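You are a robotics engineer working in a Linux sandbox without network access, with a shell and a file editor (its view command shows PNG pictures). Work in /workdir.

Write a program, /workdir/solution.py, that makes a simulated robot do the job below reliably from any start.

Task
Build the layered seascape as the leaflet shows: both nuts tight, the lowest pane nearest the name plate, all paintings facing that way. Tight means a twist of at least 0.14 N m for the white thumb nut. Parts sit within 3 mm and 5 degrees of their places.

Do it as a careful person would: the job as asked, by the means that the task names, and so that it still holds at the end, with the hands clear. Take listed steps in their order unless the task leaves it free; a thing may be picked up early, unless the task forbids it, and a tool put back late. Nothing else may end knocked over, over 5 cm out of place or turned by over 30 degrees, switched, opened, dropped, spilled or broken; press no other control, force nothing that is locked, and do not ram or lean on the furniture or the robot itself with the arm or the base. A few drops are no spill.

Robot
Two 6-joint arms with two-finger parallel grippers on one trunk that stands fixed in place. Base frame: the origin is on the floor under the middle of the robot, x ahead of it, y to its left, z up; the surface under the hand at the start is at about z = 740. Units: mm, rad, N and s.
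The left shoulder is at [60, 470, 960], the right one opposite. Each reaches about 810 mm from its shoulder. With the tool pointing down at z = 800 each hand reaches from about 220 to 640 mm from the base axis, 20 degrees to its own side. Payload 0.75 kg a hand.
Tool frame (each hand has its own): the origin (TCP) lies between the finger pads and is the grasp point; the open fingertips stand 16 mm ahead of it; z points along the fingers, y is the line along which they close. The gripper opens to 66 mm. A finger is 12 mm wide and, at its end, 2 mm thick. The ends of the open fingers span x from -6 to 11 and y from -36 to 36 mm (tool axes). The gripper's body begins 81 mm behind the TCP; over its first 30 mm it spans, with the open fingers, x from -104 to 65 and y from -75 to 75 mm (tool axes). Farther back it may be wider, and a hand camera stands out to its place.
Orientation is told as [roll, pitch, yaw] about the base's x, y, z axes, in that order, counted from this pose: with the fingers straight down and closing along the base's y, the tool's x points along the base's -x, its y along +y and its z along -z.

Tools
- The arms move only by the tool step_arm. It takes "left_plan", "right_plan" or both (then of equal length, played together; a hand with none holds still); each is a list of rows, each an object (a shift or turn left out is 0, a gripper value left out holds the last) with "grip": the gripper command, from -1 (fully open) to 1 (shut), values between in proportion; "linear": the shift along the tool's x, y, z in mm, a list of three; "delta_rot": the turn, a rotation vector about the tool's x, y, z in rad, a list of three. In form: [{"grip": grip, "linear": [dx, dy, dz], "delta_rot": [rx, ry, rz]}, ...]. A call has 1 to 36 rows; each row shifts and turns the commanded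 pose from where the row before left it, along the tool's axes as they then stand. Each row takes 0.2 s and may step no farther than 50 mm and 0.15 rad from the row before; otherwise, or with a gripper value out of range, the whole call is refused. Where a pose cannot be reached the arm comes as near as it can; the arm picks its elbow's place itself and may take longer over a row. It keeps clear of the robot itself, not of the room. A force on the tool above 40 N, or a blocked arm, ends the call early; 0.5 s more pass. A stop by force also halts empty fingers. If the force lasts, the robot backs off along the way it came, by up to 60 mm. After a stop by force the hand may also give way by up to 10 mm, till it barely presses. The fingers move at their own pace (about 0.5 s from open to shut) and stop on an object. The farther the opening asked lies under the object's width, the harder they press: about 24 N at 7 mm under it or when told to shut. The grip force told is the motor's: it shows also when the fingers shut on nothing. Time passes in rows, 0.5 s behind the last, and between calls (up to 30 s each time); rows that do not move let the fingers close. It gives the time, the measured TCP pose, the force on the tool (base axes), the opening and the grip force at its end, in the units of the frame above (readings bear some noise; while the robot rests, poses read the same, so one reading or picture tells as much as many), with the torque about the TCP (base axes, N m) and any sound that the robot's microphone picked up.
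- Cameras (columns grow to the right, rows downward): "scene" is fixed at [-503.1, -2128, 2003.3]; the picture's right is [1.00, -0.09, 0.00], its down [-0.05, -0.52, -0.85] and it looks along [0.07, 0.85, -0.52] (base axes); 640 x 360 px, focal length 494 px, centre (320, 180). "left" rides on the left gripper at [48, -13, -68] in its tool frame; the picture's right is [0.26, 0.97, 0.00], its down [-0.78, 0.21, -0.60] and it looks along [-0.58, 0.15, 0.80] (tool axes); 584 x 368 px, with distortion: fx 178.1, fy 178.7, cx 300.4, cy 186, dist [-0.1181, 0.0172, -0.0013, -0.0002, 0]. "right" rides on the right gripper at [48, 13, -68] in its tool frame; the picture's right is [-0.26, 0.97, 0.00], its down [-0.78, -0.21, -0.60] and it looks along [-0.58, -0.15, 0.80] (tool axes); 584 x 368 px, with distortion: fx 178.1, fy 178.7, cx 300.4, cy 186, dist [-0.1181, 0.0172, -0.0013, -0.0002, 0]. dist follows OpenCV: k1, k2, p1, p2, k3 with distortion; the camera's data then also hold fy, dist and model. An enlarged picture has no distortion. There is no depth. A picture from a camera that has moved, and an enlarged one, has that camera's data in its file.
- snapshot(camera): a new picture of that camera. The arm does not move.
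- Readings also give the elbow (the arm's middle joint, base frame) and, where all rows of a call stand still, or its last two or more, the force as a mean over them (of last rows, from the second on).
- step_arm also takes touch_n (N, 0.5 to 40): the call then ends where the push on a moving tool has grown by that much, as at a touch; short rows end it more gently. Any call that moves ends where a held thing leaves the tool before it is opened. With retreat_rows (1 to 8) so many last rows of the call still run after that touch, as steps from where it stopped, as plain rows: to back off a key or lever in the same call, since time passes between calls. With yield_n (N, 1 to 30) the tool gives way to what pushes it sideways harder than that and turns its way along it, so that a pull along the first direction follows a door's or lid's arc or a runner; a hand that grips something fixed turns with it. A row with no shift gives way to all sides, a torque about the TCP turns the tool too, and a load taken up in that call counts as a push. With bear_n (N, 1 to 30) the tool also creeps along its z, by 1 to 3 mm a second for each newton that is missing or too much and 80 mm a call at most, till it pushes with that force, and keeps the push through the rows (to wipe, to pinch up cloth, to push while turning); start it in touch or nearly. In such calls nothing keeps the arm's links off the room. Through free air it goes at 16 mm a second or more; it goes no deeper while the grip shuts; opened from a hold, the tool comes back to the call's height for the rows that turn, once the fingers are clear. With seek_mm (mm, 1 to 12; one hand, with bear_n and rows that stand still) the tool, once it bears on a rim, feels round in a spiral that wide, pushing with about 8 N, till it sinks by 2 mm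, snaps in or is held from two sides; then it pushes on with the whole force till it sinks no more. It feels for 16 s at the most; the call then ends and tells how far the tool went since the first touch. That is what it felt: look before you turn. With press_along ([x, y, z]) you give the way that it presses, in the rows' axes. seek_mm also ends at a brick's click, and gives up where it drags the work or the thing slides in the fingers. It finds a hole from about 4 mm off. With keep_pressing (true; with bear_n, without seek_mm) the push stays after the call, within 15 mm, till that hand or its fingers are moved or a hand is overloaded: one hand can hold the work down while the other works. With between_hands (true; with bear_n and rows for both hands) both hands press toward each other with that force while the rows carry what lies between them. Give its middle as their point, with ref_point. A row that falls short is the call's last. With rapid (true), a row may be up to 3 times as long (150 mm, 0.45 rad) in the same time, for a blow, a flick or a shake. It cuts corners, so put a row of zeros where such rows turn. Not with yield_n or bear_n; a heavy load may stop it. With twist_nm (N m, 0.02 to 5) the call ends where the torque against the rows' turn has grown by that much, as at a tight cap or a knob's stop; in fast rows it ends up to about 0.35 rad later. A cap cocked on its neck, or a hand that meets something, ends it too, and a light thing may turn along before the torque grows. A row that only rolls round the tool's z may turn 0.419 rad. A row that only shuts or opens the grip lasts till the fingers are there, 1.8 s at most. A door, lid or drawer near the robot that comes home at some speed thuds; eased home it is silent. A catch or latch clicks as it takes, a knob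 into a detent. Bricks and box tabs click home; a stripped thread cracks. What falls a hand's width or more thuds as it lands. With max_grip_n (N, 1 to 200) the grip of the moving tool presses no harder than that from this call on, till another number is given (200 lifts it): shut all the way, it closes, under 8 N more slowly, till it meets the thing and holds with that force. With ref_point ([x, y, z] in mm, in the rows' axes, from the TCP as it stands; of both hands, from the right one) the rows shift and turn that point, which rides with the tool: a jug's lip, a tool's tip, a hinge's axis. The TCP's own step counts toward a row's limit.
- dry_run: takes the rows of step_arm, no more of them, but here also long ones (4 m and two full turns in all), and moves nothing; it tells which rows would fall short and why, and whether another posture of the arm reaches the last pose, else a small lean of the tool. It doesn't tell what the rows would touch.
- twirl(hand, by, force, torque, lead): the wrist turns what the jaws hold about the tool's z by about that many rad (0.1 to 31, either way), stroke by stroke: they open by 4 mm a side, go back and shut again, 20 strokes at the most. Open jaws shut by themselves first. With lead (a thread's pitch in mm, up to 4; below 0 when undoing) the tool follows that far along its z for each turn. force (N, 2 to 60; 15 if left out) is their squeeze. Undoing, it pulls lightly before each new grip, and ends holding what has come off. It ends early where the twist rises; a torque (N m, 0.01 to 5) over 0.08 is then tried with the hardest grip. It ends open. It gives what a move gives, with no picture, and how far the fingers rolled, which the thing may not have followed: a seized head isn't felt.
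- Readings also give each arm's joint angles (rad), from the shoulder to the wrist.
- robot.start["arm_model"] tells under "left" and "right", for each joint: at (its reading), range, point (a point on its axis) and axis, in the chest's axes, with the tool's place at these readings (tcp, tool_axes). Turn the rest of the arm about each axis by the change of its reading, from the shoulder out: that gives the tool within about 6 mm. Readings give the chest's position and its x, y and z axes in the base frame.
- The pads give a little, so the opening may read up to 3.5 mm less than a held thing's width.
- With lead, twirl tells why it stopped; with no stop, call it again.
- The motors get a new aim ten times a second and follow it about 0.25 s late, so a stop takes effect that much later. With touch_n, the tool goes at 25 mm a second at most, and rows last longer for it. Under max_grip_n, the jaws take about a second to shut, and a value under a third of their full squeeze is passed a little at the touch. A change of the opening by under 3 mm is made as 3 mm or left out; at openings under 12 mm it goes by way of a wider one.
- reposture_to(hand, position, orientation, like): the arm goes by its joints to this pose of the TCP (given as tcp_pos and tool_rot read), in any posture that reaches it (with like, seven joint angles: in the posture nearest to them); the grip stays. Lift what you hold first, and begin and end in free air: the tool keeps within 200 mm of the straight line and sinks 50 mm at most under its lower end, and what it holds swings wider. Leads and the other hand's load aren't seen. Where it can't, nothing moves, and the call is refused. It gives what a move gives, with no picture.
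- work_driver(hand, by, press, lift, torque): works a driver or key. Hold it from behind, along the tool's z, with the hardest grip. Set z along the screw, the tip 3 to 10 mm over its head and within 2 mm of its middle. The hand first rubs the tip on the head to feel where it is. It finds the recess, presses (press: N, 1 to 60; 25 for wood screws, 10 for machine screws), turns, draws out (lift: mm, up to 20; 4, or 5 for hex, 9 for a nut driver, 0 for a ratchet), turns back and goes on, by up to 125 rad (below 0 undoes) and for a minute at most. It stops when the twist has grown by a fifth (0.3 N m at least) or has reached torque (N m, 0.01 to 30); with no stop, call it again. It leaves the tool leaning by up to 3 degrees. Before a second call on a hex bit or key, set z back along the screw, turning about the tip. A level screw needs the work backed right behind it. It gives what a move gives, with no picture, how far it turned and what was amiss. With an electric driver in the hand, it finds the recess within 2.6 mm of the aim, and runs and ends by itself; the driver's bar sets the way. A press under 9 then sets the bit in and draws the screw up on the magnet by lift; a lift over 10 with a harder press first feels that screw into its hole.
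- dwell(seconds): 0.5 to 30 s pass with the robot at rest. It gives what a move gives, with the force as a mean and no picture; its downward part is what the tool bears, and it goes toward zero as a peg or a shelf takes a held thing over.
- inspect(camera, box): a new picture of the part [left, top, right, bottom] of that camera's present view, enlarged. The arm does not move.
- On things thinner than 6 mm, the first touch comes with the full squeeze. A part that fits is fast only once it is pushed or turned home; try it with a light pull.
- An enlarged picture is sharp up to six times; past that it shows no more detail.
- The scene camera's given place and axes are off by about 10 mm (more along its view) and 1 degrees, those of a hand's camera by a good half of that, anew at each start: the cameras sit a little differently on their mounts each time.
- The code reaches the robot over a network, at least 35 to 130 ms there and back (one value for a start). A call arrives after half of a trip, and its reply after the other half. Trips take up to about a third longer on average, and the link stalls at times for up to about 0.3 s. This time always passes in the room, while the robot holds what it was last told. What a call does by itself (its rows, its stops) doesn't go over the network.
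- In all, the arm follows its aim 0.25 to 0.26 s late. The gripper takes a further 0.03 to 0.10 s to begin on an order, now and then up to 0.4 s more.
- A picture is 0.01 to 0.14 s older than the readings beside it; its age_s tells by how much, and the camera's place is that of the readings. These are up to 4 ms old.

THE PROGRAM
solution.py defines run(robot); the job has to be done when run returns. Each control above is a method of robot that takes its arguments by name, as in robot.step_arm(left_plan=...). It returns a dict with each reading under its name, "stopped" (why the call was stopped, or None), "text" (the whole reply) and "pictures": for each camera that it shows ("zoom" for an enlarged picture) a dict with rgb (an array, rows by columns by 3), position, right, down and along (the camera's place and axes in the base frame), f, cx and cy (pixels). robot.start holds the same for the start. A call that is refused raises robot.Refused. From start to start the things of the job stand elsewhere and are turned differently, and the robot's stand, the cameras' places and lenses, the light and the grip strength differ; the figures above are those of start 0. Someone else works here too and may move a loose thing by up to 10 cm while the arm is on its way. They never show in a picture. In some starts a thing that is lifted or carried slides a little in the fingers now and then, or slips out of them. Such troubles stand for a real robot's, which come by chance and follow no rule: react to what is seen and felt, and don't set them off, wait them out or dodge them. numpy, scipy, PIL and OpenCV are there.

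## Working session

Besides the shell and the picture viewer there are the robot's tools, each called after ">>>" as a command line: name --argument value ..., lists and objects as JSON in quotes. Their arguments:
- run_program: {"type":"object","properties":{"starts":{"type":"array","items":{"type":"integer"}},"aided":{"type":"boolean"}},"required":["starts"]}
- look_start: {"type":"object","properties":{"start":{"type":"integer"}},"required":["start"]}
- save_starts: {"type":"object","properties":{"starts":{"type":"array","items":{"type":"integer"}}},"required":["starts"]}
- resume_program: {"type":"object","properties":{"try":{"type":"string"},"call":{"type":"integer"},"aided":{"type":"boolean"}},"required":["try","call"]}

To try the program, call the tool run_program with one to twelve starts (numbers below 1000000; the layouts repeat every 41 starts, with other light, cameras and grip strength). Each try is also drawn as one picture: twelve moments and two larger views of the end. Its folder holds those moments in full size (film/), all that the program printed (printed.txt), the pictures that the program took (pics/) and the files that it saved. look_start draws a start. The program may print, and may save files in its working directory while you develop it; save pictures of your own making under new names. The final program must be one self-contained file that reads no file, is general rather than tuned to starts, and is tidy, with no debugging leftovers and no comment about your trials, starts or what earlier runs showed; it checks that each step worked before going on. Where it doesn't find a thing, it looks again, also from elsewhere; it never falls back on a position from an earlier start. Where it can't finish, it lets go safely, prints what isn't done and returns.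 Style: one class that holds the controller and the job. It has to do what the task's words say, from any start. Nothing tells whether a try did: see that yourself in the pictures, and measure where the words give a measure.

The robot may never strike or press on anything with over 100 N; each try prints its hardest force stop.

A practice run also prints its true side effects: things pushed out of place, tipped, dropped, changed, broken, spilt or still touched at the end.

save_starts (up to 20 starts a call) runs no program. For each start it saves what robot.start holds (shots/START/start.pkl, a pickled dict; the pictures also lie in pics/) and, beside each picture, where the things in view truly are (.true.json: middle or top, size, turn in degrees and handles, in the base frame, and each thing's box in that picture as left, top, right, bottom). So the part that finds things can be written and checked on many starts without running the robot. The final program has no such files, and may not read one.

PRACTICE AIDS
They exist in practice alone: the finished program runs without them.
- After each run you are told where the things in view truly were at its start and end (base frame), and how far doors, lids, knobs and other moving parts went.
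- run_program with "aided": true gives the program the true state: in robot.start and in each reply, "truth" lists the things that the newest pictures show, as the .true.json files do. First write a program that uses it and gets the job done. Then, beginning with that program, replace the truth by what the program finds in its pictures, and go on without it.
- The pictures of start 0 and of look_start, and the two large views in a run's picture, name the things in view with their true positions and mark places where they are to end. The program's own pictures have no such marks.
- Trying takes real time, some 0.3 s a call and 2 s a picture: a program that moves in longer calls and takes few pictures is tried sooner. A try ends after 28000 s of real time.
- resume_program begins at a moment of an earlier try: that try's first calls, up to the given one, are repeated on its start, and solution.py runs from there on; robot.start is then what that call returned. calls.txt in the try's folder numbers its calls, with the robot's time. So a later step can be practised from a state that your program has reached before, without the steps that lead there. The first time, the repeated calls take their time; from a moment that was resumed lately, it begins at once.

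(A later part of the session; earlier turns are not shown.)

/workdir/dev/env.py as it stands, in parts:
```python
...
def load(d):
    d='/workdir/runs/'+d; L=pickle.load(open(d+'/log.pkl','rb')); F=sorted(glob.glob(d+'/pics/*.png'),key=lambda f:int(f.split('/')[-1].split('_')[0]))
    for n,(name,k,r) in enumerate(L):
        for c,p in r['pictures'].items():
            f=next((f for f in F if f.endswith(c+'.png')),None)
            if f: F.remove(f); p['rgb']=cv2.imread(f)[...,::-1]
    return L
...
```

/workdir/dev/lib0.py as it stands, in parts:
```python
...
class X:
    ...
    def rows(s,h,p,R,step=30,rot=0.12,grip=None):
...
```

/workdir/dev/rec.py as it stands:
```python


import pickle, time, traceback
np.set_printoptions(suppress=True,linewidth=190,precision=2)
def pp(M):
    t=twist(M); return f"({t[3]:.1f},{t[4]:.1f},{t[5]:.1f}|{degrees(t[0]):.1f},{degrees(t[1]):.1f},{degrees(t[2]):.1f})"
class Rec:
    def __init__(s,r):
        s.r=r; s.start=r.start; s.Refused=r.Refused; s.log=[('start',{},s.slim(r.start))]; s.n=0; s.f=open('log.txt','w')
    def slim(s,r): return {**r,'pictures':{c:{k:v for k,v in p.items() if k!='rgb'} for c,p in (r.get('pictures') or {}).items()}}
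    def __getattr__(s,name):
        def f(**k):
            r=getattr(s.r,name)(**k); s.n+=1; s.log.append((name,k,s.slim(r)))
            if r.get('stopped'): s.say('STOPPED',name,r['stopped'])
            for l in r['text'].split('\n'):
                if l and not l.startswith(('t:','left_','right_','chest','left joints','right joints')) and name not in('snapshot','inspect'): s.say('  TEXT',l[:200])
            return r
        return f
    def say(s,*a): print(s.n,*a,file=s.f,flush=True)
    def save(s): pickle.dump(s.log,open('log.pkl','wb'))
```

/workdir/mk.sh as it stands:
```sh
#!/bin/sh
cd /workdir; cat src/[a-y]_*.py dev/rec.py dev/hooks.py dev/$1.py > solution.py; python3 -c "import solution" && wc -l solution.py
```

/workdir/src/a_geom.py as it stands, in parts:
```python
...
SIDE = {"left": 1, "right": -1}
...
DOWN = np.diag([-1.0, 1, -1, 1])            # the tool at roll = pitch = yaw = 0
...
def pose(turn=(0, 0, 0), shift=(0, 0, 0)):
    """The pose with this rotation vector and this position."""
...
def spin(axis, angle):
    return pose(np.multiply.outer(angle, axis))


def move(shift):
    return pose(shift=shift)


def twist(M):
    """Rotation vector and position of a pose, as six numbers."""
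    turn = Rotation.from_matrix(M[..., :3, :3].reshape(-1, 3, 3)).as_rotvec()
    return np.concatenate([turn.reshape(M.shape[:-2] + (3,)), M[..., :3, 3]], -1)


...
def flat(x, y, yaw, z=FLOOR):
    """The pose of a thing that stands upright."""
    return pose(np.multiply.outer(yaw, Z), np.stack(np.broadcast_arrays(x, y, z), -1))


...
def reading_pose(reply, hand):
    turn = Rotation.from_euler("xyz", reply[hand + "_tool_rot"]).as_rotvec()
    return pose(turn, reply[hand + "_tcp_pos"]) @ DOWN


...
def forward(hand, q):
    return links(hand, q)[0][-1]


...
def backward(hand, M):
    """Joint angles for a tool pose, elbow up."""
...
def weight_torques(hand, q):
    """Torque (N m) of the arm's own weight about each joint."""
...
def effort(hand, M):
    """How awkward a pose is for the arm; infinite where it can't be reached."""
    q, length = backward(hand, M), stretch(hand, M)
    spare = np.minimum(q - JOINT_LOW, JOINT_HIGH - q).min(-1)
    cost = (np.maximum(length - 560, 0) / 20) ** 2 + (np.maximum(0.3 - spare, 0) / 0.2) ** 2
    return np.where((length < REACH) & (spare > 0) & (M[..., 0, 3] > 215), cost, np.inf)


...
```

```bash
cd /workdir; cat > dev/aims.py <<'E'
exec(open('/workdir/dev/env.py').read())
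def aims(run):
    L=pickle.load(open(f'/workdir/runs/{run}/log.pkl','rb')); out=[]
    cmd={h:reading_pose(L[0][2],h) for h in SIDE}; last={h:backward(h,cmd[h]) for h in SIDE}; la=dict(last)
    for n,(name,k,r) in enumerate(L):
        if name!='step_arm': continue
        for h in SIDE:
            if h+'_plan' not in k: continue
            for row in k[h+'_plan']: cmd[h]=cmd[h]@pose(row.get('delta_rot',(0,0,0)),row.get('linear',(0,0,0)))
            a=backward(h,cmd[h]); q=backward(h,reading_pose(r,h)); out.append(Record(n=n,h=h,a=a,q=q,da=a-la[h],dq=q-last[h],rows=len(k[h+'_plan']),r=r,t=r['t'])); last[h]=q; la[h]=a
    return out
if __name__=='__main__':
    np.set_printoptions(precision=1,floatmode='fixed',formatter={'float':lambda v:f'{v:6.1f}'})
    for o in aims(sys.argv[1]):
        if int(sys.argv[2])<=o.n<=int(sys.argv[3]): print(o.n,o.h[0],f'{o.rows:2d}','da',o.da*1e3,'dq',o.dq*1e3,'a-q',(o.a-o.q)*1e3)
E
python3 dev/aims.py 016_start0 46 83; cut -c1-220 runs/016_start0/log.txt | sed -n '/^82 RELEASE/,$p' | head -8
```

```text
46 r 13 da [-622.7 -1061.8  892.7  689.7  345.3 -935.4] dq [-624.5 -1035.1  878.3  690.6  331.6 -949.2] a-q [   6.3  -18.3    9.1   -5.7    5.7    9.3]
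47 l 15 da [ 554.0  416.4 -400.9  374.8 -380.0  376.2] dq [ 552.8  429.0 -421.1  354.4 -377.5  391.2] a-q [  -1.2    2.4   20.4    6.8   -5.6  -10.7]
49 l  2 da [  -2.8   36.2    8.8   61.4  -29.6  -60.9] dq [  -0.7   35.2   12.7   59.0  -27.6  -62.5] a-q [  -3.3    3.4   16.6    9.2   -7.6   -9.1]
50 l  2 da [  -0.9  -45.6    0.4    2.8   -0.7   -1.3] dq [   0.7   -5.0    3.3   -1.2   -2.7    3.8] a-q [  -4.9  -37.1   13.7   13.2   -5.6  -14.3]
51 l  3 da [  -0.9   80.6  -16.5   48.3  -24.6  -52.6] dq [  -1.1   30.7   -0.4   51.2  -23.4  -61.9] a-q [  -4.7   12.8   -2.4   10.3   -6.8   -5.0]
52 l  1 da [  -0.6    3.2   -1.6    0.7   -0.3   12.6] dq [  -1.5    3.6   -0.4    8.0   -5.3   10.8] a-q [  -3.8   12.5   -3.6    3.0   -1.7   -3.1]
53 l  1 da [   0.0    0.0    0.0    0.0    0.0    0.0] dq [  -0.2    0.6   -2.7   -9.5    2.5    6.5] a-q [  -3.6   11.9   -1.0   12.5   -4.2   -9.6]
54 l  8 da [  -0.5 -121.3   -0.8 -100.0   65.6  102.7] dq [  -2.4  -73.4   -3.3  -92.7   64.1  103.6] a-q [  -1.8  -36.0    1.6    5.2   -2.7  -10.5]
55 l 36 da [  10.2   26.9 -301.4 -649.1  260.3 -1975.3] dq [   7.6  -15.5 -299.4 -643.3  264.7 -1977.3] a-q [   0.9    6.5   -0.4   -0.6   -7.0   -8.6]
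56 l 36 da [  10.4  247.7 -150.0 -554.6  -90.9 -1974.1] dq [  10.5  243.0 -153.6 -548.2  -95.5 -1987.9] a-q [   0.8   11.3    3.2   -7.0   -2.5    5.2]
58 l  3 da [  -4.9   31.0  -20.2  -22.4  -24.3   28.0] dq [  -0.2   39.0  -20.5  -15.0   -9.9   19.7] a-q [  -3.9    3.3    3.6  -14.4  -16.9   13.4]
59 l  3 da [  -0.3  -52.8   13.5   -6.8   -7.3    8.2] dq [  -0.2   -6.3    1.1  -12.7   -5.2   14.8] a-q [  -4.0  -43.2   15.9   -8.6  -19.0    6.8]
60 l  1 da [  -0.2    0.2    2.8    7.7   -2.7  -11.5] dq [  -0.5   -2.9    9.7   -0.2  -14.3   -2.3] a-q [  -3.8  -40.1    9.1   -0.6   -7.4   -2.4]
61 l  2 da [  -0.0   50.6  -12.5    0.6    9.4    0.2] dq [   0.4    6.5   -8.0    3.5   10.3   -3.7] a-q [  -4.3    4.1    4.6   -3.6   -8.3    1.4]
62 l  3 da [  -0.2  -49.6   12.0   -7.8   -6.5   11.0] dq [  -2.5   -4.0    1.8    6.1   -0.6   -5.5] a-q [  -1.9  -41.4   14.9  -17.5  -14.2   17.9]
64 l  3 da [   3.9   48.6    1.1   -1.6   -1.2    4.2] dq [   0.7    0.2    5.6  -14.3   -7.8   18.1] a-q [   1.3    7.0   10.4   -4.7   -7.6    4.1]
65 l  2 da [   0.5    0.4  -11.1   10.2    6.8  -13.7] dq [   0.5    4.0   -4.9   15.6    5.2  -17.6] a-q [   1.2    3.4    4.2  -10.1   -6.0    7.9]
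66 l  2 da [   0.3  -48.6   10.6   -7.8    0.2   10.6] dq [  -0.3    0.0   -0.6   -8.7    3.7    3.7] a-q [   1.7  -45.3   15.5   -9.2   -9.5   14.8]
67 l  1 da [   0.4   -1.2    1.4    4.8   -4.9    1.9] dq [   0.9   -3.9    1.4    6.2   -2.9    3.2] a-q [   1.3  -42.5   15.4  -10.5  -11.5   13.5]
68 l  3 da [   0.1   48.4    0.8   -4.9   -0.1    0.6] dq [   0.1    3.3    4.9   -8.5   -4.1    4.9] a-q [   1.2    2.6   11.3   -6.9   -7.4    9.3]
70 l  3 da [   0.3  -48.1  -10.6   -1.5    2.4    1.8] dq [   0.4   -1.3   -5.4    8.4    7.5   -3.5] a-q [   1.1  -44.3    6.1  -16.8  -12.5   14.5]
71 l  2 da [  -0.0   -0.4   10.6   -3.2   -3.0    1.3] dq [  -0.3   -1.2    1.2  -12.0   -7.0    9.6] a-q [   1.4  -43.4   15.5   -8.0   -8.5    6.2]
72 l  1 da [   0.1    0.1    0.9    4.6    1.2   -9.5] dq [   1.1   -1.5    2.4    4.1    0.3   -8.2] a-q [   0.4  -41.9   14.0   -7.6   -7.6    4.8]
73 l  3 da [  -4.2   47.7   -0.1   -0.0    0.7    7.1] dq [  -0.5    3.3    6.8   -0.1    0.8    6.0] a-q [  -3.2    2.5    7.1   -7.5   -7.7    5.9]
74 l  3 da [  -0.1  -47.2  -10.5   -0.0    0.4   -6.8] dq [  -0.3    0.3  -12.9   -1.3    6.7   -4.8] a-q [  -3.0  -45.0    9.5   -6.3  -14.0    3.9]
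76 l  4 da [  -0.3   55.4    8.3   -9.5  -10.3   13.8] dq [  -1.2    2.9    3.8   -6.8   -8.3    8.6] a-q [  -2.1    7.5   14.0   -9.0  -16.0    9.1]
77 l  5 da [   4.5  -62.1   30.9  -12.1  -12.6   15.3] dq [   0.3  -11.4   29.6  -12.4  -21.6   14.0] a-q [   2.1  -43.2   15.3   -8.7   -7.0   10.4]
78 l  7 da [  21.7  141.0 -200.8   48.1  218.6 -131.4] dq [  23.0   97.7 -197.1   47.0  223.2 -127.0] a-q [   0.7    0.0   11.6   -7.6  -11.6    6.0]
79 l  2 da [   5.3   36.1  -66.6    7.2   59.8  -31.2] dq [   4.5   31.2  -56.1    6.6   52.8  -27.8] a-q [   1.6    5.0    1.1   -7.0   -4.6    2.5]
81 l  1 da [   0.0    0.0    0.0    0.0    0.0    0.0] dq [   0.4    0.3   -1.0   -5.3    3.1    3.2] a-q [   1.2    4.7    2.0   -1.6   -7.7   -0.7]
82 l  5 da [  -0.7 -107.7   -3.7   18.8   53.8  -37.5] dq [  -0.3  -62.7   -5.6   16.7   45.6  -35.7] a-q [   0.8  -40.4    4.0    0.4    0.5   -2.5]
82 RELEASE -> None
83   see base True 0.94/197/0.6 0.94/197/0.5 0.94/197/0.2 moved (-0.0,0.3,0.0|0.1,0.0,0.0) pose (534.7,27.4,749.9|0.0,-0.1,-0.3)
83   see light bar True 0.97/119/1.8 0.97/119/1.6 0.98/119/0.9 moved (-0.0,-0.6,0.3|0.1,-0.0,-0.0) pose (0.0,0.5,13.3|0.0,0.1,180.0)
83 MARK bar t 150.7
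83 PLAN rail None
83 Traceback (most recent call last):
  File "solution.py", line 1349, in run
    seats=np.array([rail_seat(x) for x in sides]); p=B.plan(t,B.base.pose@seats); sides.pop(p.goal); seat=seats[p.goal]; B.pick(t,p)
```

View /workdir/runs/016_start0/ov075.jpg

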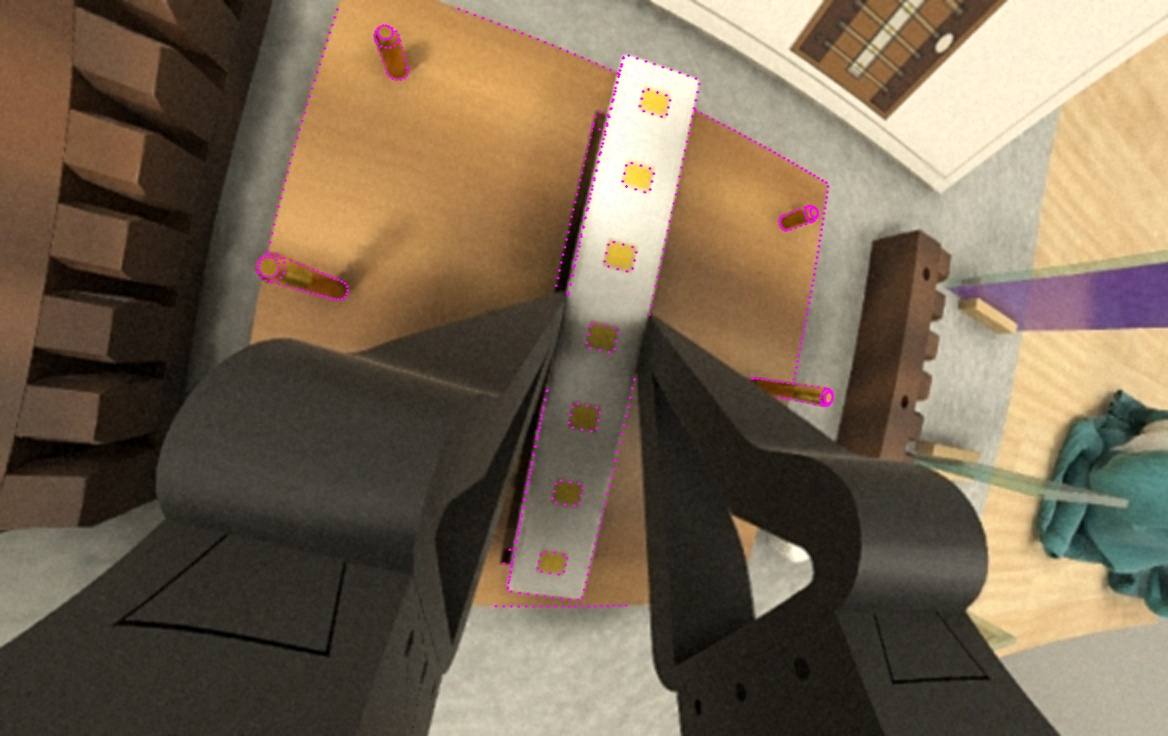

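```bash
cd /workdir; cat > dev/x4.py <<'E'
def run(robot):
    r=Rec(robot); rng=np.random.default_rng(int(robot.start['left_tcp_pos'][0]*10)); D=[]
    try:
        for h,side in SIDE.items():
            rep=r.reposture_to(hand=h,position=[300,330*side,1000],orientation=[0,0,0])
        for h,side in SIDE.items():
            cmd=flat(300,330*side,0,1000)@DOWN
            def go(M,kind,pace=1,extra=0):
                nonlocal cmd
                a,b=backward(h,cmd),backward(h,M); P=forward(h,np.linspace(a,b,9)); s=twist(inv(P[:-1])@P[1:])
                size=max(norm(s[:,:3],axis=1).max()/.14,norm(s[:,3:],axis=1).max()/46)*8
                P=forward(h,np.linspace(a,b,int(size/pace)+2)); rows=[{'delta_rot':s[:3].tolist(),'linear':s[3:].tolist()} for s in twist(inv(P[:-1])@P[1:])]+[{}]*extra
                for f in range(0,len(rows),36): rep=r.step_arm(**{h+'_plan':rows[f:f+36]})
                cmd=M; D.append((h,kind,b,backward(h,reading_pose(rep,h)),rep[h+'_wrist_force'],rep[h+'_moment'],len(rows)))
            for k in range(12):
                while True:
                    M=pose(rng.uniform(-.5,.5,3)*[1,1,0],(rng.uniform(330,560),side*rng.uniform(-20,330),rng.uniform(945,975)))@spin(Z,rng.uniform(-2.5,2.5))@DOWN
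                    if effort(h,M)<3 and effort(h,move(-45*Z)@M)<3: break
                go(M,'far',extra=1)
                for j in range(3): go(move(-12*Z)@cmd,'down',.3)
                if k%3==0:
                    for j in range(4): go(cmd,'zero')
                if k%3==1:
                    for j in range(3): go(cmd,'zero10',extra=9)
                for j in range(2): go(move(22*Z)@cmd,'up',.3)
            go(flat(300,330*side,0,1000)@DOWN,'far')
    except Exception: traceback.print_exc()
    finally: pickle.dump(D,open('D.pkl','wb'))
E
./mk.sh x4
```

```text
1364 solution.py
```

>>> run_program --starts '[0,5,12]'

```text
start 0: the program ran to its end; ended at 290 s after 204 calls; force stops 0; side effects: none; picture: runs/017_start0/film.png
truly, at the start (base frame, mm): seascape base middle [535.0, 30.0, 778.0], turned -90.0 degrees; light bar middle [388.0, 13.0, 758.0], turned 10.0 degrees; notched rail middle [545.0, 169.0, 763.0], turned 90.0 degrees; notched rail middle [544.0, -144.0, 763.0], turned 91.0 degrees; sand pane middle [405.0, -245.0, 775.0], turned -90.0 degrees; surf pane middle [390.0, 305.0, 781.0], turned -90.0 degrees; wave pane middle [515.0, -245.0, 787.0], turned -90.0 degrees; boat pane middle [475.0, 305.0, 793.0], turned -90.0 degrees; lighthouse pane middle [560.0, 305.0, 799.0], turned -90.0 degrees; hill pane middle [630.0, -265.0, 805.0], turned -90.0 degrees; sunset pane middle [652.0, 325.0, 811.0], turned -90.0 degrees; white thumb nut middle [466.0, -101.0, 759.0], turned 167.0 degrees; white thumb nut middle [422.0, 285.0, 759.0], turned -178.0 degrees; seascape board middle [605.0, 30.0, 751.0], turned -90.0 degrees
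truly, at the end (base frame, mm): seascape base middle [535.0, 30.0, 778.0], turned -90.0 degrees; light bar middle [388.0, 13.0, 758.0], turned 10.0 degrees; notched rail middle [545.0, 169.0, 763.0], turned 90.0 degrees; notched rail middle [544.0, -144.0, 763.0], turned 91.0 degrees; sand pane middle [405.0, -245.0, 775.0], turned -90.0 degrees; surf pane middle [390.0, 305.0, 781.0], turned -90.0 degrees; wave pane middle [515.0, -245.0, 787.0], turned -90.0 degrees; boat pane middle [475.0, 305.0, 793.0], turned -90.0 degrees; lighthouse pane middle [560.0, 305.0, 799.0], turned -90.0 degrees; hill pane middle [630.0, -265.0, 805.0], turned -90.0 degrees; sunset pane middle [652.0, 325.0, 811.0], turned -90.0 degrees; white thumb nut middle [466.0, -101.0, 759.0], turned 167.0 degrees; white thumb nut middle [422.0, 285.0, 759.0], turned -178.0 degrees; teal t-shirt middle [524.0, -620.0, 770.0], its own corners (two of the hem, then the upper outer ends) [[446.0, -599.0, 742.0], [512.0, -649.0, 745.0], [511.0, -706.0, 741.0], [468.0, -531.0, 741.0]], the middle of its top edge [622.0, -645.0, 749.0], 18% lying open

start 5: the program ran to its end; ended at 277 s after 204 calls; force stops 0; side effects: none; picture: runs/017_start5/film.png
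truly, at the start (base frame, mm): seascape base middle [535.0, 13.0, 778.0], turned -89.0 degrees; light bar middle [376.0, -80.0, 758.0], turned -164.0 degrees; notched rail middle [478.0, 180.0, 763.0], turned 85.0 degrees; notched rail middle [548.0, -126.0, 763.0], turned -89.0 degrees; sand pane middle [410.0, -264.0, 775.0], turned -89.0 degrees; surf pane middle [386.0, 285.0, 781.0], turned -89.0 degrees; wave pane middle [520.0, -263.0, 787.0], turned -89.0 degrees; boat pane middle [470.0, 287.0, 793.0], turned -89.0 degrees; lighthouse pane middle [555.0, 288.0, 799.0], turned -89.0 degrees; hill pane middle [635.0, -281.0, 805.0], turned -89.0 degrees; sunset pane middle [648.0, 310.0, 811.0], turned -89.0 degrees; white thumb nut middle [706.0, -221.0, 759.0], turned -53.0 degrees; white thumb nut middle [343.0, 210.0, 759.0], turned 65.0 degrees; seascape board middle [605.0, 14.0, 751.0], turned -89.0 degrees
truly, at the end (base frame, mm): seascape base middle [535.0, 13.0, 778.0], turned -89.0 degrees; light bar middle [376.0, -80.0, 758.0], turned -164.0 degrees; notched rail middle [478.0, 180.0, 763.0], turned 85.0 degrees; notched rail middle [548.0, -126.0, 763.0], turned -89.0 degrees; sand pane middle [410.0, -264.0, 775.0], turned -89.0 degrees; surf pane middle [386.0, 285.0, 781.0], turned -89.0 degrees; wave pane middle [520.0, -263.0, 787.0], turned -89.0 degrees; boat pane middle [470.0, 287.0, 793.0], turned -89.0 degrees; lighthouse pane middle [555.0, 288.0, 799.0], turned -89.0 degrees; hill pane middle [635.0, -281.0, 805.0], turned -89.0 degrees; sunset pane middle [648.0, 310.0, 811.0], turned -89.0 degrees; white thumb nut middle [343.0, 210.0, 759.0], turned 65.0 degrees; teal t-shirt middle [523.0, -620.0, 770.0], its own corners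 (two of the hem, then the upper outer ends) [[446.0, -599.0, 742.0], [512.0, -649.0, 745.0], [511.0, -706.0, 741.0], [468.0, -531.0, 741.0]], the middle of its top edge [622.0, -645.0, 749.0], 18% lying open; blue glass block middle [625.0, 478.0, 751.0], turned 75.0 degrees

start 12: the program ran to its end; ended at 292 s after 204 calls; force stops 0; side effects: none; picture: runs/017_start12/film.png
truly, at the start (base frame, mm): seascape base middle [535.0, 30.0, 778.0], turned -90.0 degrees; light bar middle [385.0, 30.0, 758.0], turned 0.0 degrees; notched rail middle [523.0, 194.0, 763.0], turned -104.0 degrees; notched rail middle [459.0, -184.0, 763.0], turned -166.0 degrees; sand pane middle [405.0, -245.0, 775.0], turned -90.0 degrees; surf pane middle [390.0, 305.0, 781.0], turned -90.0 degrees; wave pane middle [515.0, -245.0, 787.0], turned -90.0 degrees; boat pane middle [475.0, 305.0, 793.0], turned -90.0 degrees; lighthouse pane middle [560.0, 305.0, 799.0], turned -90.0 degrees; hill pane middle [630.0, -265.0, 805.0], turned -90.0 degrees; sunset pane middle [652.0, 325.0, 811.0], turned -90.0 degrees; white thumb nut middle [364.0, -219.0, 759.0], turned -116.0 degrees; white thumb nut middle [345.0, 288.0, 759.0], turned -107.0 degrees; green glass block middle [622.0, 593.0, 751.0], turned -15.0 degrees; blue glass block middle [625.0, 478.0, 751.0], turned 75.0 degrees; panel frame middle [710.0, 770.0, 747.0], turned -90.0 degrees
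truly, at the end (base frame, mm): seascape base middle [535.0, 30.0, 778.0], turned -90.0 degrees; light bar middle [385.0, 30.0, 758.0], turned 0.0 degrees; notched rail middle [523.0, 194.0, 763.0], turned -104.0 degrees; notched rail middle [459.0, -184.0, 763.0], turned -166.0 degrees; sand pane middle [405.0, -245.0, 775.0], turned -90.0 degrees; surf pane middle [390.0, 305.0, 781.0], turned -90.0 degrees; wave pane middle [515.0, -245.0, 787.0], turned -90.0 degrees; boat pane middle [475.0, 305.0, 793.0], turned -90.0 degrees; lighthouse pane middle [560.0, 305.0, 799.0], turned -90.0 degrees; hill pane middle [630.0, -265.0, 805.0], turned -90.0 degrees; sunset pane middle [652.0, 325.0, 811.0], turned -90.0 degrees; white thumb nut middle [364.0, -219.0, 759.0], turned -116.0 degrees; white thumb nut middle [345.0, 288.0, 759.0], turned -107.0 degrees; teal t-shirt middle [524.0, -620.0, 770.0], its own corners (two of the hem, then the upper outer ends) [[446.0, -599.0, 742.0], [512.0, -649.0, 745.0], [511.0, -706.0, 741.0], [468.0, -531.0, 741.0]], the middle of its top edge [622.0, -645.0, 749.0], 18% lying open; blue glass block middle [625.0, 478.0, 751.0], turned 75.0 degrees
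```

```bash
cd /workdir; cat > dev/l1.py <<'E'
exec(open('/workdir/dev/env.py').read())
np.set_printoptions(formatter={'float':lambda v:f'{v:6.1f}'})
D=pickle.load(open('/workdir/runs/017_start0/D.pkl','rb'))
last=None
for h,kind,a,q,F,Mo,n in D[:42]:
    A,Q=forward(h,a),forward(h,q)
    if last is not None: print(f'{kind:6s}',f'{n:2d}','dq',(q-last)*1e3,'a-q',(a-q)*1e3,'w',weight_torques(h,q)[1:5],'F',np.array(F))
    last=q
E
python3 dev/l1.py
```

```text
down    1 dq [   1.2   13.6    5.4   -8.2  -30.7   16.1] a-q [   0.2   -3.6    5.0   -3.0   -8.1    3.1] w [   7.0    3.6    0.4   -0.0] F [   3.1   -1.7    6.0]
down    1 dq [   0.1   16.3   19.5   -5.2  -31.1   18.0] a-q [   0.1   -5.0    4.7   -5.0   -6.2    4.1] w [   7.0    3.5    0.3   -0.0] F [   2.9   -1.4    6.0]
down    1 dq [   0.4   14.9   19.9   -7.7  -29.5   20.0] a-q [  -0.3   -3.7    2.3   -4.9   -5.4    3.3] w [   7.0    3.5    0.3   -0.1] F [   2.3   -2.2    6.5]
zero    1 dq [  -0.2   -0.3    3.0   -0.7   -2.4    1.4] a-q [  -0.2   -3.5   -0.7   -4.3   -3.0    1.8] w [   7.0    3.5    0.3   -0.1] F [   1.3   -2.1    4.9]
zero    1 dq [   0.2   -0.6    2.2   -0.5   -2.1   -0.6] a-q [  -0.4   -2.8   -2.9   -3.8   -0.8    2.5] w [   7.0    3.5    0.3   -0.1] F [   1.1   -1.5    4.7]
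zero    1 dq [   0.0    0.5    0.0   -0.1    0.6    0.3] a-q [  -0.4   -3.3   -2.9   -3.6   -1.4    2.1] w [   7.0    3.5    0.3   -0.1] F [   1.6   -1.3    5.1]
zero    1 dq [   0.5    0.2   -0.0   -0.0    0.0    0.5] a-q [  -0.9   -3.5   -2.9   -3.6   -1.5    1.6] w [   7.0    3.5    0.3   -0.1] F [   1.0    0.3    5.7]
up      2 dq [  -0.9    0.0  -16.5    9.5   45.6  -31.0] a-q [   0.0  -32.2  -19.8    0.5    6.0   -2.5] w [   7.0    3.5    0.3   -0.1] F [  -3.1    3.2   -6.7]
up      2 dq [   0.2  -16.3  -45.6   12.5   61.1  -36.7] a-q [  -0.2  -40.5  -13.2   -0.4   -0.4   -0.2] w [   7.0    3.6    0.4   -0.1] F [  -0.1    1.6   -7.5]
far    19 dq [-422.1 -139.0  130.5  989.5  112.1 1529.2] a-q [  -3.1  -36.3   -1.2    7.7    3.3    1.3] w [   6.2    3.5   -0.3   -0.1] F [  16.2   -4.1   -1.8]
down    1 dq [  -0.4   -0.5   19.6    3.8  -22.1   -9.9] a-q [  -2.7  -22.9    3.0    7.6   -7.3   -5.8] w [   6.2    3.5   -0.3   -0.1] F [  12.6   -2.6    2.3]
down    1 dq [  -0.6   -0.6   23.4    4.5  -32.5  -17.7] a-q [  -2.1   -8.0    1.7    7.4   -7.1   -5.3] w [   6.2    3.4   -0.3   -0.1] F [   6.3   -1.7    4.7]
down    1 dq [  -0.0    8.2   18.5    4.5  -30.9  -18.7] a-q [  -2.1   -0.7    3.7    7.7   -8.2   -3.9] w [   6.2    3.4   -0.3   -0.1] F [   2.3   -0.9    5.3]
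zero10 10 dq [  -0.4    1.2    2.7    0.5   -2.4    0.5] a-q [  -1.7   -1.9    1.0    7.2   -5.8   -4.4] w [   6.2    3.4   -0.3   -0.1] F [   1.5   -0.2    5.9]
zero10 10 dq [  -0.8    0.8    1.4    1.0   -0.5   -1.5] a-q [  -0.8   -2.7   -0.4    6.2   -5.3   -2.8] w [   6.2    3.4   -0.3   -0.1] F [  -0.5    0.4    4.4]
zero10 10 dq [  -0.1    1.1    0.2   -0.2    0.6    0.2] a-q [  -0.7   -3.8   -0.6    6.4   -5.9   -3.0] w [   6.2    3.4   -0.3   -0.1] F [  -0.8    0.1    3.8]
up      2 dq [   0.0   -0.9  -27.1   -4.7   49.8   26.8] a-q [  -0.7  -30.4  -12.3    2.7    3.2    1.7] w [   6.2    3.4   -0.3   -0.1] F [  -3.5    0.7   -7.7]
up      2 dq [   0.1  -12.8  -43.3   -7.2   60.6   29.3] a-q [  -0.8  -40.7  -13.3    3.4    2.6    3.5] w [   6.2    3.5   -0.3   -0.1] F [  -0.3   -1.5   -8.5]
far    15 dq [ 687.1  209.8 -361.3 -206.1 -106.6 2593.7] a-q [   2.0   -3.5  -12.3    2.2   -4.9    0.7] w [   7.6    3.8   -0.2    0.1] F [ -12.6   13.9   -2.9]
down    1 dq [  -0.1   12.0    1.6    0.5  -23.9   -3.7] a-q [   2.1   -7.0   12.9    4.7  -15.2   -5.2] w [   7.7    3.8   -0.2    0.1] F [   2.6   -2.1    5.3]
down    1 dq [   0.0    6.1   34.2    2.0  -40.0  -11.3] a-q [   2.0   -3.2    3.5    5.9   -8.6   -3.5] w [   7.7    3.8   -0.2    0.1] F [   2.6   -2.0    5.8]
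down    1 dq [   0.5   11.2   21.1    3.0  -31.8   -6.4] a-q [   1.5   -3.2    5.2    6.5   -9.6   -6.7] w [   7.7    3.8   -0.2    0.1] F [   1.9   -3.0    5.7]
up      2 dq [  -0.5   -0.1  -25.2   -0.5   50.5    8.5] a-q [   2.0  -22.7  -12.9    0.7    0.5    2.3] w [   7.7    3.8   -0.2    0.1] F [  -6.7    8.6   -5.6]
up      2 dq [   1.2   -0.5  -47.4   -6.0   60.3   19.6] a-q [   0.9  -37.2  -15.7    1.5    3.2    0.3] w [   7.7    3.8   -0.2    0.0] F [  -3.3    2.9   -7.1]
far    18 dq [-535.3 -212.7  479.4  293.5 -728.1 -2929.4] a-q [  -3.9  -39.5    1.5    3.0   -6.7   -1.3] w [   6.7    3.8   -0.2    0.3] F [  16.2   -5.6   -0.8]
down    1 dq [  -2.6    0.2   19.9   34.3  -29.6  -42.6] a-q [  -1.3  -22.4    0.6    0.6   -7.6    4.0] w [   6.6    3.8   -0.2    0.3] F [   9.6   -3.8    2.3]
down    1 dq [  -0.4   -0.1   15.8   36.4  -29.7  -43.2] a-q [  -0.9   -3.9    2.2   -0.1   -7.4    6.1] w [   6.6    3.8   -0.2    0.3] F [   2.6   -0.3    6.6]
down    1 dq [  -0.7   17.8   14.7   36.5  -26.2  -40.3] a-q [  -0.2   -1.9    3.3    3.4   -9.7    1.2] w [   6.7    3.7   -0.2    0.3] F [   2.5   -1.1    6.2]
zero    1 dq [   1.0    0.4    2.1    0.6   -3.5    1.1] a-q [  -1.1   -2.3    1.2    2.8   -6.2    0.1] w [   6.7    3.7   -0.2    0.3] F [   2.5   -0.8    5.6]
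zero    1 dq [  -0.7    0.8   -0.8    0.1    2.5    0.0] a-q [  -0.5   -3.1    2.0    2.7   -8.6    0.1] w [   6.7    3.7   -0.2    0.3] F [   1.7   -1.1    6.6]
zero    1 dq [  -0.2   -0.8    1.6    1.2   -0.5   -1.5] a-q [  -0.3   -2.3    0.3    1.5   -8.1    1.6] w [   6.6    3.7   -0.2    0.3] F [   1.6   -1.2    6.0]
zero    1 dq [  -0.2    0.2    0.9    1.4   -0.8   -1.7] a-q [  -0.1   -2.5   -0.6    0.1   -7.3    3.2] w [   6.6    3.7   -0.2    0.3] F [   1.2   -0.3    4.4]
up      2 dq [  -0.1   -0.1  -14.5  -66.5   42.3   75.9] a-q [  -0.0  -37.6  -16.3   -3.3    3.5    7.0] w [   6.7    3.7   -0.2    0.3] F [  -2.9    0.3   -8.0]
up      2 dq [  -1.0  -27.2  -35.5  -55.6   57.8   63.7] a-q [   1.0  -41.3  -16.3   -4.7    2.0   10.4] w [   6.6    3.8   -0.2    0.3] F [  -1.1   -0.5   -8.9]
far    20 dq [ -92.9  -59.0  -47.4 -130.2  886.2 2426.6] a-q [  -3.6  -37.8  -11.2    2.8    6.8    0.9] w [   5.8    3.4   -0.3   -0.2] F [  -0.8   -1.0   -8.1]
down    1 dq [  -0.7    0.5   11.5   -0.8  -24.1   -8.1] a-q [  -2.8  -25.5    1.8    5.3   -3.3   -5.9] w [   5.8    3.4   -0.3   -0.2] F [  12.1   -2.8    1.8]
down    1 dq [   0.9   -0.8   19.9   -0.4  -33.0  -14.7] a-q [  -3.8  -10.5    4.7    7.9   -4.2   -6.3] w [   5.8    3.4   -0.3   -0.2] F [   6.1   -1.6    4.2]
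down    1 dq [  -0.0    3.7   18.9    2.1  -30.1  -12.8] a-q [  -3.8    1.3    7.1    8.5   -7.8   -8.5] w [   5.8    3.3   -0.3   -0.2] F [   3.1   -2.1    6.0]
zero10 10 dq [  -1.3    1.0    3.1    1.0   -1.8   -2.0] a-q [  -2.5    0.3    4.0    7.5   -6.0   -6.5] w [   5.8    3.3   -0.3   -0.2] F [   0.8   -1.4    4.9]
zero10 10 dq [   0.2    1.8   -0.2   -0.8    1.0    0.5] a-q [  -2.7   -1.5    4.2    8.4   -7.0   -7.0] w [   5.8    3.3   -0.3   -0.2] F [   0.7    0.2    4.5]
zero10 10 dq [  -0.4   -0.2    2.0    0.5   -2.3    0.6] a-q [  -2.3   -1.3    2.2    7.8   -4.7   -7.6] w [   5.8    3.3   -0.3   -0.2] F [  -1.0   -1.0    3.8]
```

```bash
cd /workdir; cat > dev/l2.py <<'E'
exec(open('/workdir/dev/env.py').read())
np.set_printoptions(formatter={'float':lambda v:f'{v:6.2f}'})
for s in (0,5,12):
  D=pickle.load(open(f'/workdir/runs/017_start{s}/D.pkl','rb'))
  for h in SIDE:
    d=[x for x in D if x[0]==h]; kind=np.array([x[1] for x in d])[1:]; a=np.array([x[2] for x in d]); q=np.array([x[3] for x in d]); dq=np.diff(q,axis=0); a,q=a[1:],q[1:]; w=weight_torques(h,q); e=(a-q)*1e3
    out=[];pred=np.zeros_like(e)
    for j in range(6):
        m=abs(dq[:,j])>.006; A=np.c_[np.sign(dq[:,j]),np.ones(len(e))]
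        if j in(1,2,3,4): A=np.c_[A,w[:,j]-(6.8,3.6,0,0)[j-1]]
        c=np.linalg.lstsq(A[m],e[m,j],rcond=None)[0]; out.append(f"J{j+1} "+'/'.join(f'{v:.1f}' for v in c)+f" s{np.std((A@c-e[:,j])[m]):.1f}")
    print(s,h[0],' | '.join(out))
    Q=forward(h,q); dz=twist(Q[1:]@inv(Q[:-1])); dp=np.diff(Q[:,:3,3],axis=0); k=kind[1:]
    for z in ('zero','zero10'): print('    ',z,'rms dp',np.sqrt((dp[k==z]**2).mean(0)),'mean',dp[k==z].mean(0),'rms rot',np.sqrt((dz[k==z,:3]**2).mean(0))*1e3)
    third=np.flatnonzero((k[2:]=='down')&(k[:-2]=='down'))+2
    print('     third down',dp[third].std(0),dp[third].mean(0),dz[third,:3].std(0)*1e3)
E
python3 dev/l2.py
```

```text
0 l J1 2.3/-0.4 s1.4 | J2 19.5/-19.3/-2.0 s4.0 | J3 8.5/-7.0/-6.8 s5.2 | J4 1.3/0.6/-7.7 s2.1 | J5 5.2/-1.0/0.4 s3.4 | J6 2.7/0.1 s3.4
     zero rms dp [  0.16   0.13   0.38] mean [ -0.11   0.06  -0.33] rms rot [  0.83   0.92   0.76]
     zero10 rms dp [  0.35   0.20   0.96] mean [ -0.27   0.15  -0.90] rms rot [  1.12   1.72   0.90]
     third down [  0.39   0.33   2.51] [  0.18  -0.15  -9.69] [  3.12   4.62   2.02]
0 r J1 3.5/-1.6 s1.5 | J2 19.1/-21.3/-2.8 s3.0 | J3 8.6/-5.0/-2.4 s4.9 | J4 2.3/2.1/-7.4 s1.7 | J5 4.4/-0.9/0.2 s3.5 | J6 3.3/-2.7 s2.8
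     zero rms dp [  0.13   0.13   0.50] mean [ -0.10  -0.09  -0.38] rms rot [  0.72   0.73   0.28]
     zero10 rms dp [  0.23   0.23   0.95] mean [ -0.17  -0.20  -0.84] rms rot [  0.99   2.15   1.37]
     third down [  0.35   0.40   2.64] [  0.10  -0.05 -10.44] [  3.30   4.17   1.54]
5 l J1 2.0/1.3 s1.1 | J2 19.1/-20.6/-2.6 s2.5 | J3 8.9/-7.6/-0.6 s3.2 | J4 1.7/-2.3/-26.2 s3.3 | J5 5.1/0.1/-4.8 s3.4 | J6 3.0/1.1 s4.1
     zero rms dp [  0.21   0.14   0.50] mean [ -0.15   0.09  -0.39] rms rot [  1.01   0.81   0.53]
     zero10 rms dp [  0.31   0.23   0.94] mean [ -0.25   0.18  -0.87] rms rot [  0.98   1.41   0.80]
     third down [  0.30   0.32   2.91] [  0.24  -0.25  -9.94] [  4.27   5.46   1.22]
5 r J1 2.9/-0.6 s1.9 | J2 18.0/-21.5/-2.5 s2.7 | J3 8.9/-6.8/-4.6 s3.6 | J4 2.3/1.4/-6.9 s3.0 | J5 5.2/0.4/-1.4 s2.9 | J6 3.2/-0.7 s2.9
     zero rms dp [  0.16   0.11   0.39] mean [ -0.11  -0.01  -0.32] rms rot [  0.38   0.71   0.87]
     zero10 rms dp [  0.43   0.37   1.11] mean [ -0.32  -0.27  -1.00] rms rot [  1.56   2.09   0.95]
     third down [  0.48   0.38   2.28] [  0.15  -0.01 -10.36] [  2.06   4.78   1.10]
12 l J1 3.0/0.2 s1.6 | J2 20.4/-20.5/-3.3 s2.6 | J3 7.5/-5.4/-2.8 s5.6 | J4 3.5/2.0/-26.4 s2.7 | J5 4.3/-0.6/-4.5 s4.3 | J6 3.0/-0.6 s3.4
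     zero rms dp [  0.12   0.13   0.48] mean [ -0.05   0.06  -0.39] rms rot [  0.88   0.88   0.64]
     zero10 rms dp [  0.23   0.33   0.77] mean [ -0.12   0.25  -0.72] rms rot [  1.38   1.30   0.77]
     third down [  0.43   0.49   3.27] [  0.10  -0.11  -8.60] [  4.47   4.47   1.56]
12 r J1 2.8/0.6 s2.4 | J2 16.8/-22.0/-3.5 s2.7 | J3 8.1/-4.4/8.4 s3.5 | J4 3.0/-0.6/-16.7 s3.7 | J5 4.3/-0.6/-13.8 s3.2 | J6 4.0/2.0 s5.5
     zero rms dp [  0.12   0.09   0.45] mean [ -0.09  -0.05  -0.37] rms rot [  0.71   0.94   0.78]
     zero10 rms dp [  0.32   0.29   0.98] mean [ -0.25  -0.21  -0.92] rms rot [  1.02   1.50   1.32]
     third down [  0.58   0.44   1.90] [  0.01   0.02 -11.06] [  1.79   3.74   1.91]
```

```bash
cd /workdir; ls -l --time-style=full-iso runs/016_start0/ runs/017_start*/D.pkl runs/017_start*/film.png | awk '{print $7,$9}' | cut -c1-8,19- | sort | tr '\n' ';'; echo; head -50 runs/016_start0/calls.txt | cut -c1-100 | tr '\n' ';'; python3 -c "
import pickle
L=pickle.load(open('runs/016_start0/log.pkl','rb')); print(L[1][2].keys()); print(L[4][0],L[4][2].keys()); print(L[53][2]['text'])"
```

```text
 ; ; ;00:00:00 calls.txt;00:00:00 film.png;00:00:00 runs/017_start0/film.png;00:00:00 runs/017_start12/film.png;00:00:00 runs/017_start5/film.png;20:31:21 solution.py;20:32:49 ov004.jpg;20:32:49 ov006.jpg;20:32:49 ov008.jpg;20:32:49 ov010.jpg;20:32:49 ov012.jpg;20:32:49 ov014.jpg;20:32:50 ov016.jpg;20:32:50 ov019.jpg;20:32:50 ov021.jpg;20:32:50 ov023.jpg;20:32:50 ov025.jpg;20:32:50 ov027.jpg;20:32:50 ov029.jpg;20:32:50 ov031.jpg;20:33:08 ov034.jpg;20:33:24 ov037.jpg;20:33:38 ov039.jpg;20:33:46 ov041.jpg;20:33:56 ov043.jpg;20:34:03 ck_found.pkl;20:34:03 ov045.jpg;20:34:15 ov048.jpg;20:35:06 ov057.jpg;20:35:19 ov063.jpg;20:35:33 ov069.jpg;20:35:46 ov075.jpg;20:36:03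 ov080.jpg;20:36:13 pics;20:36:14 ck_bar.pkl;20:36:14 log.pkl;20:36:14 log.txt;20:36:14 ov083.jpg;20:36:14 printed.txt;20:36:28 film;20:45:29 runs/017_start5/D.pkl;20:45:39 runs/017_start0/D.pkl;20:45:55 runs/017_start12/D.pkl;
1 2.5 s step_arm;2 4.3 s step_arm;3 5.5 s step_arm;4 5.5 s snapshot;5 8.5 s step_arm;6 8.6 s snapshot;7 11.2 s step_arm;8 11.2 s snapshot;9 15.0 s step_arm;10 15.1 s snapshot;11 17.9 s step_arm;12 17.9 s snapshot;13 20.7 s step_arm;14 20.9 s snapshot;15 23.8 s step_arm;16 23.8 s snapshot;17 25.6 s step_arm;18 26.8 s step_arm;19 26.8 s snapshot;20 29.8 s step_arm;21 29.9 s snapshot;22 32.5 s step_arm;23 32.6 s snapshot;24 36.4 s step_arm;25 36.4 s snapshot;26 39.2 s step_arm;27 39.3 s snapshot;28 42.1 s step_arm;29 42.1 s snapshot;30 44.9 s step_arm;31 45.0 s snapshot;32 46.8 s step_arm;33 59.3 s step_arm;34 59.4 s inspect;35 66.2 s step_arm;36 69.6 s step_arm;37 69.8 s inspect;38 77.2 s step_arm;39 77.2 s inspect;40 81.7 s step_arm;41 81.8 s inspect;42 87.1 s step_arm;43 87.2 s inspect;44 91.4 s step_arm;45 91.5 s snapshot;46 95.3 s step_arm;47 98.9 s step_arm;48 99.0 s snapshot;49 100.4 s step_arm;50 101.4 s step_arm;dict_keys(['stopped', 'text', 't', 'left_tcp_pos', 'left_tool_rot', 'left_wrist_force', 'left_moment', 'left_opening', 'left_grasp_force', 'left_joint angles', 'left_elbow', 'right_tcp_pos', 'right_tool_rot', 'right_wrist_force', 'right_moment', 'right_opening', 'right_grasp_force', 'right_joint angles', 'right_elbow', "left joints allow a turn about the tool's z of", 'chest position', 'chest axes', 'pictures'])
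snapshot dict_keys(['stopped', 'text', 'taken', 'pictures'])
t: 104.3
left_tcp_pos: [389.4, 18.2, 775.6]
left_tool_rot: [0.038, 0.572, 1.768]
left_wrist_force: [-9.4, 8.8, 5.1]
left_mean force: [-9.45, 8.92, 4.85]
left_moment: [-0.21, -0.3, 0.21]
left_opening: 21.0
left_grasp_force: 23.6
left_joint angles: [0.829, 0.73, 0.0, 1.576, 0.766, 0.468, 1.955]
left_elbow: [225.0, 290.0, 1144.0]
right_tcp_pos: [300.9, -329.0, 996.9]
right_tool_rot: [0.024, 0.002, -0.012]
right_wrist_force: [7.1, 4.8, 0.1]
right_mean force: [6.83, 4.96, -0.58]
right_moment: [-0.01, -0.15, -0.05]
right_opening: 66.0
right_grasp_force: 0.0
right_joint angles: [0.513, -0.246, 0.0, 2.047, 0.023, 1.328, 0.52]
right_elbow: [47.0, -477.2, 1265.0]
left joints allow a turn about the tool's z of: [4.887, -1.047]
chest position: [-0.0, 0.1, 960.0]
chest axes: [[1.0, 0.0, 0.0], [0.0, 1.0, 0.0], [0.0, 0.0, 1.0]]
```

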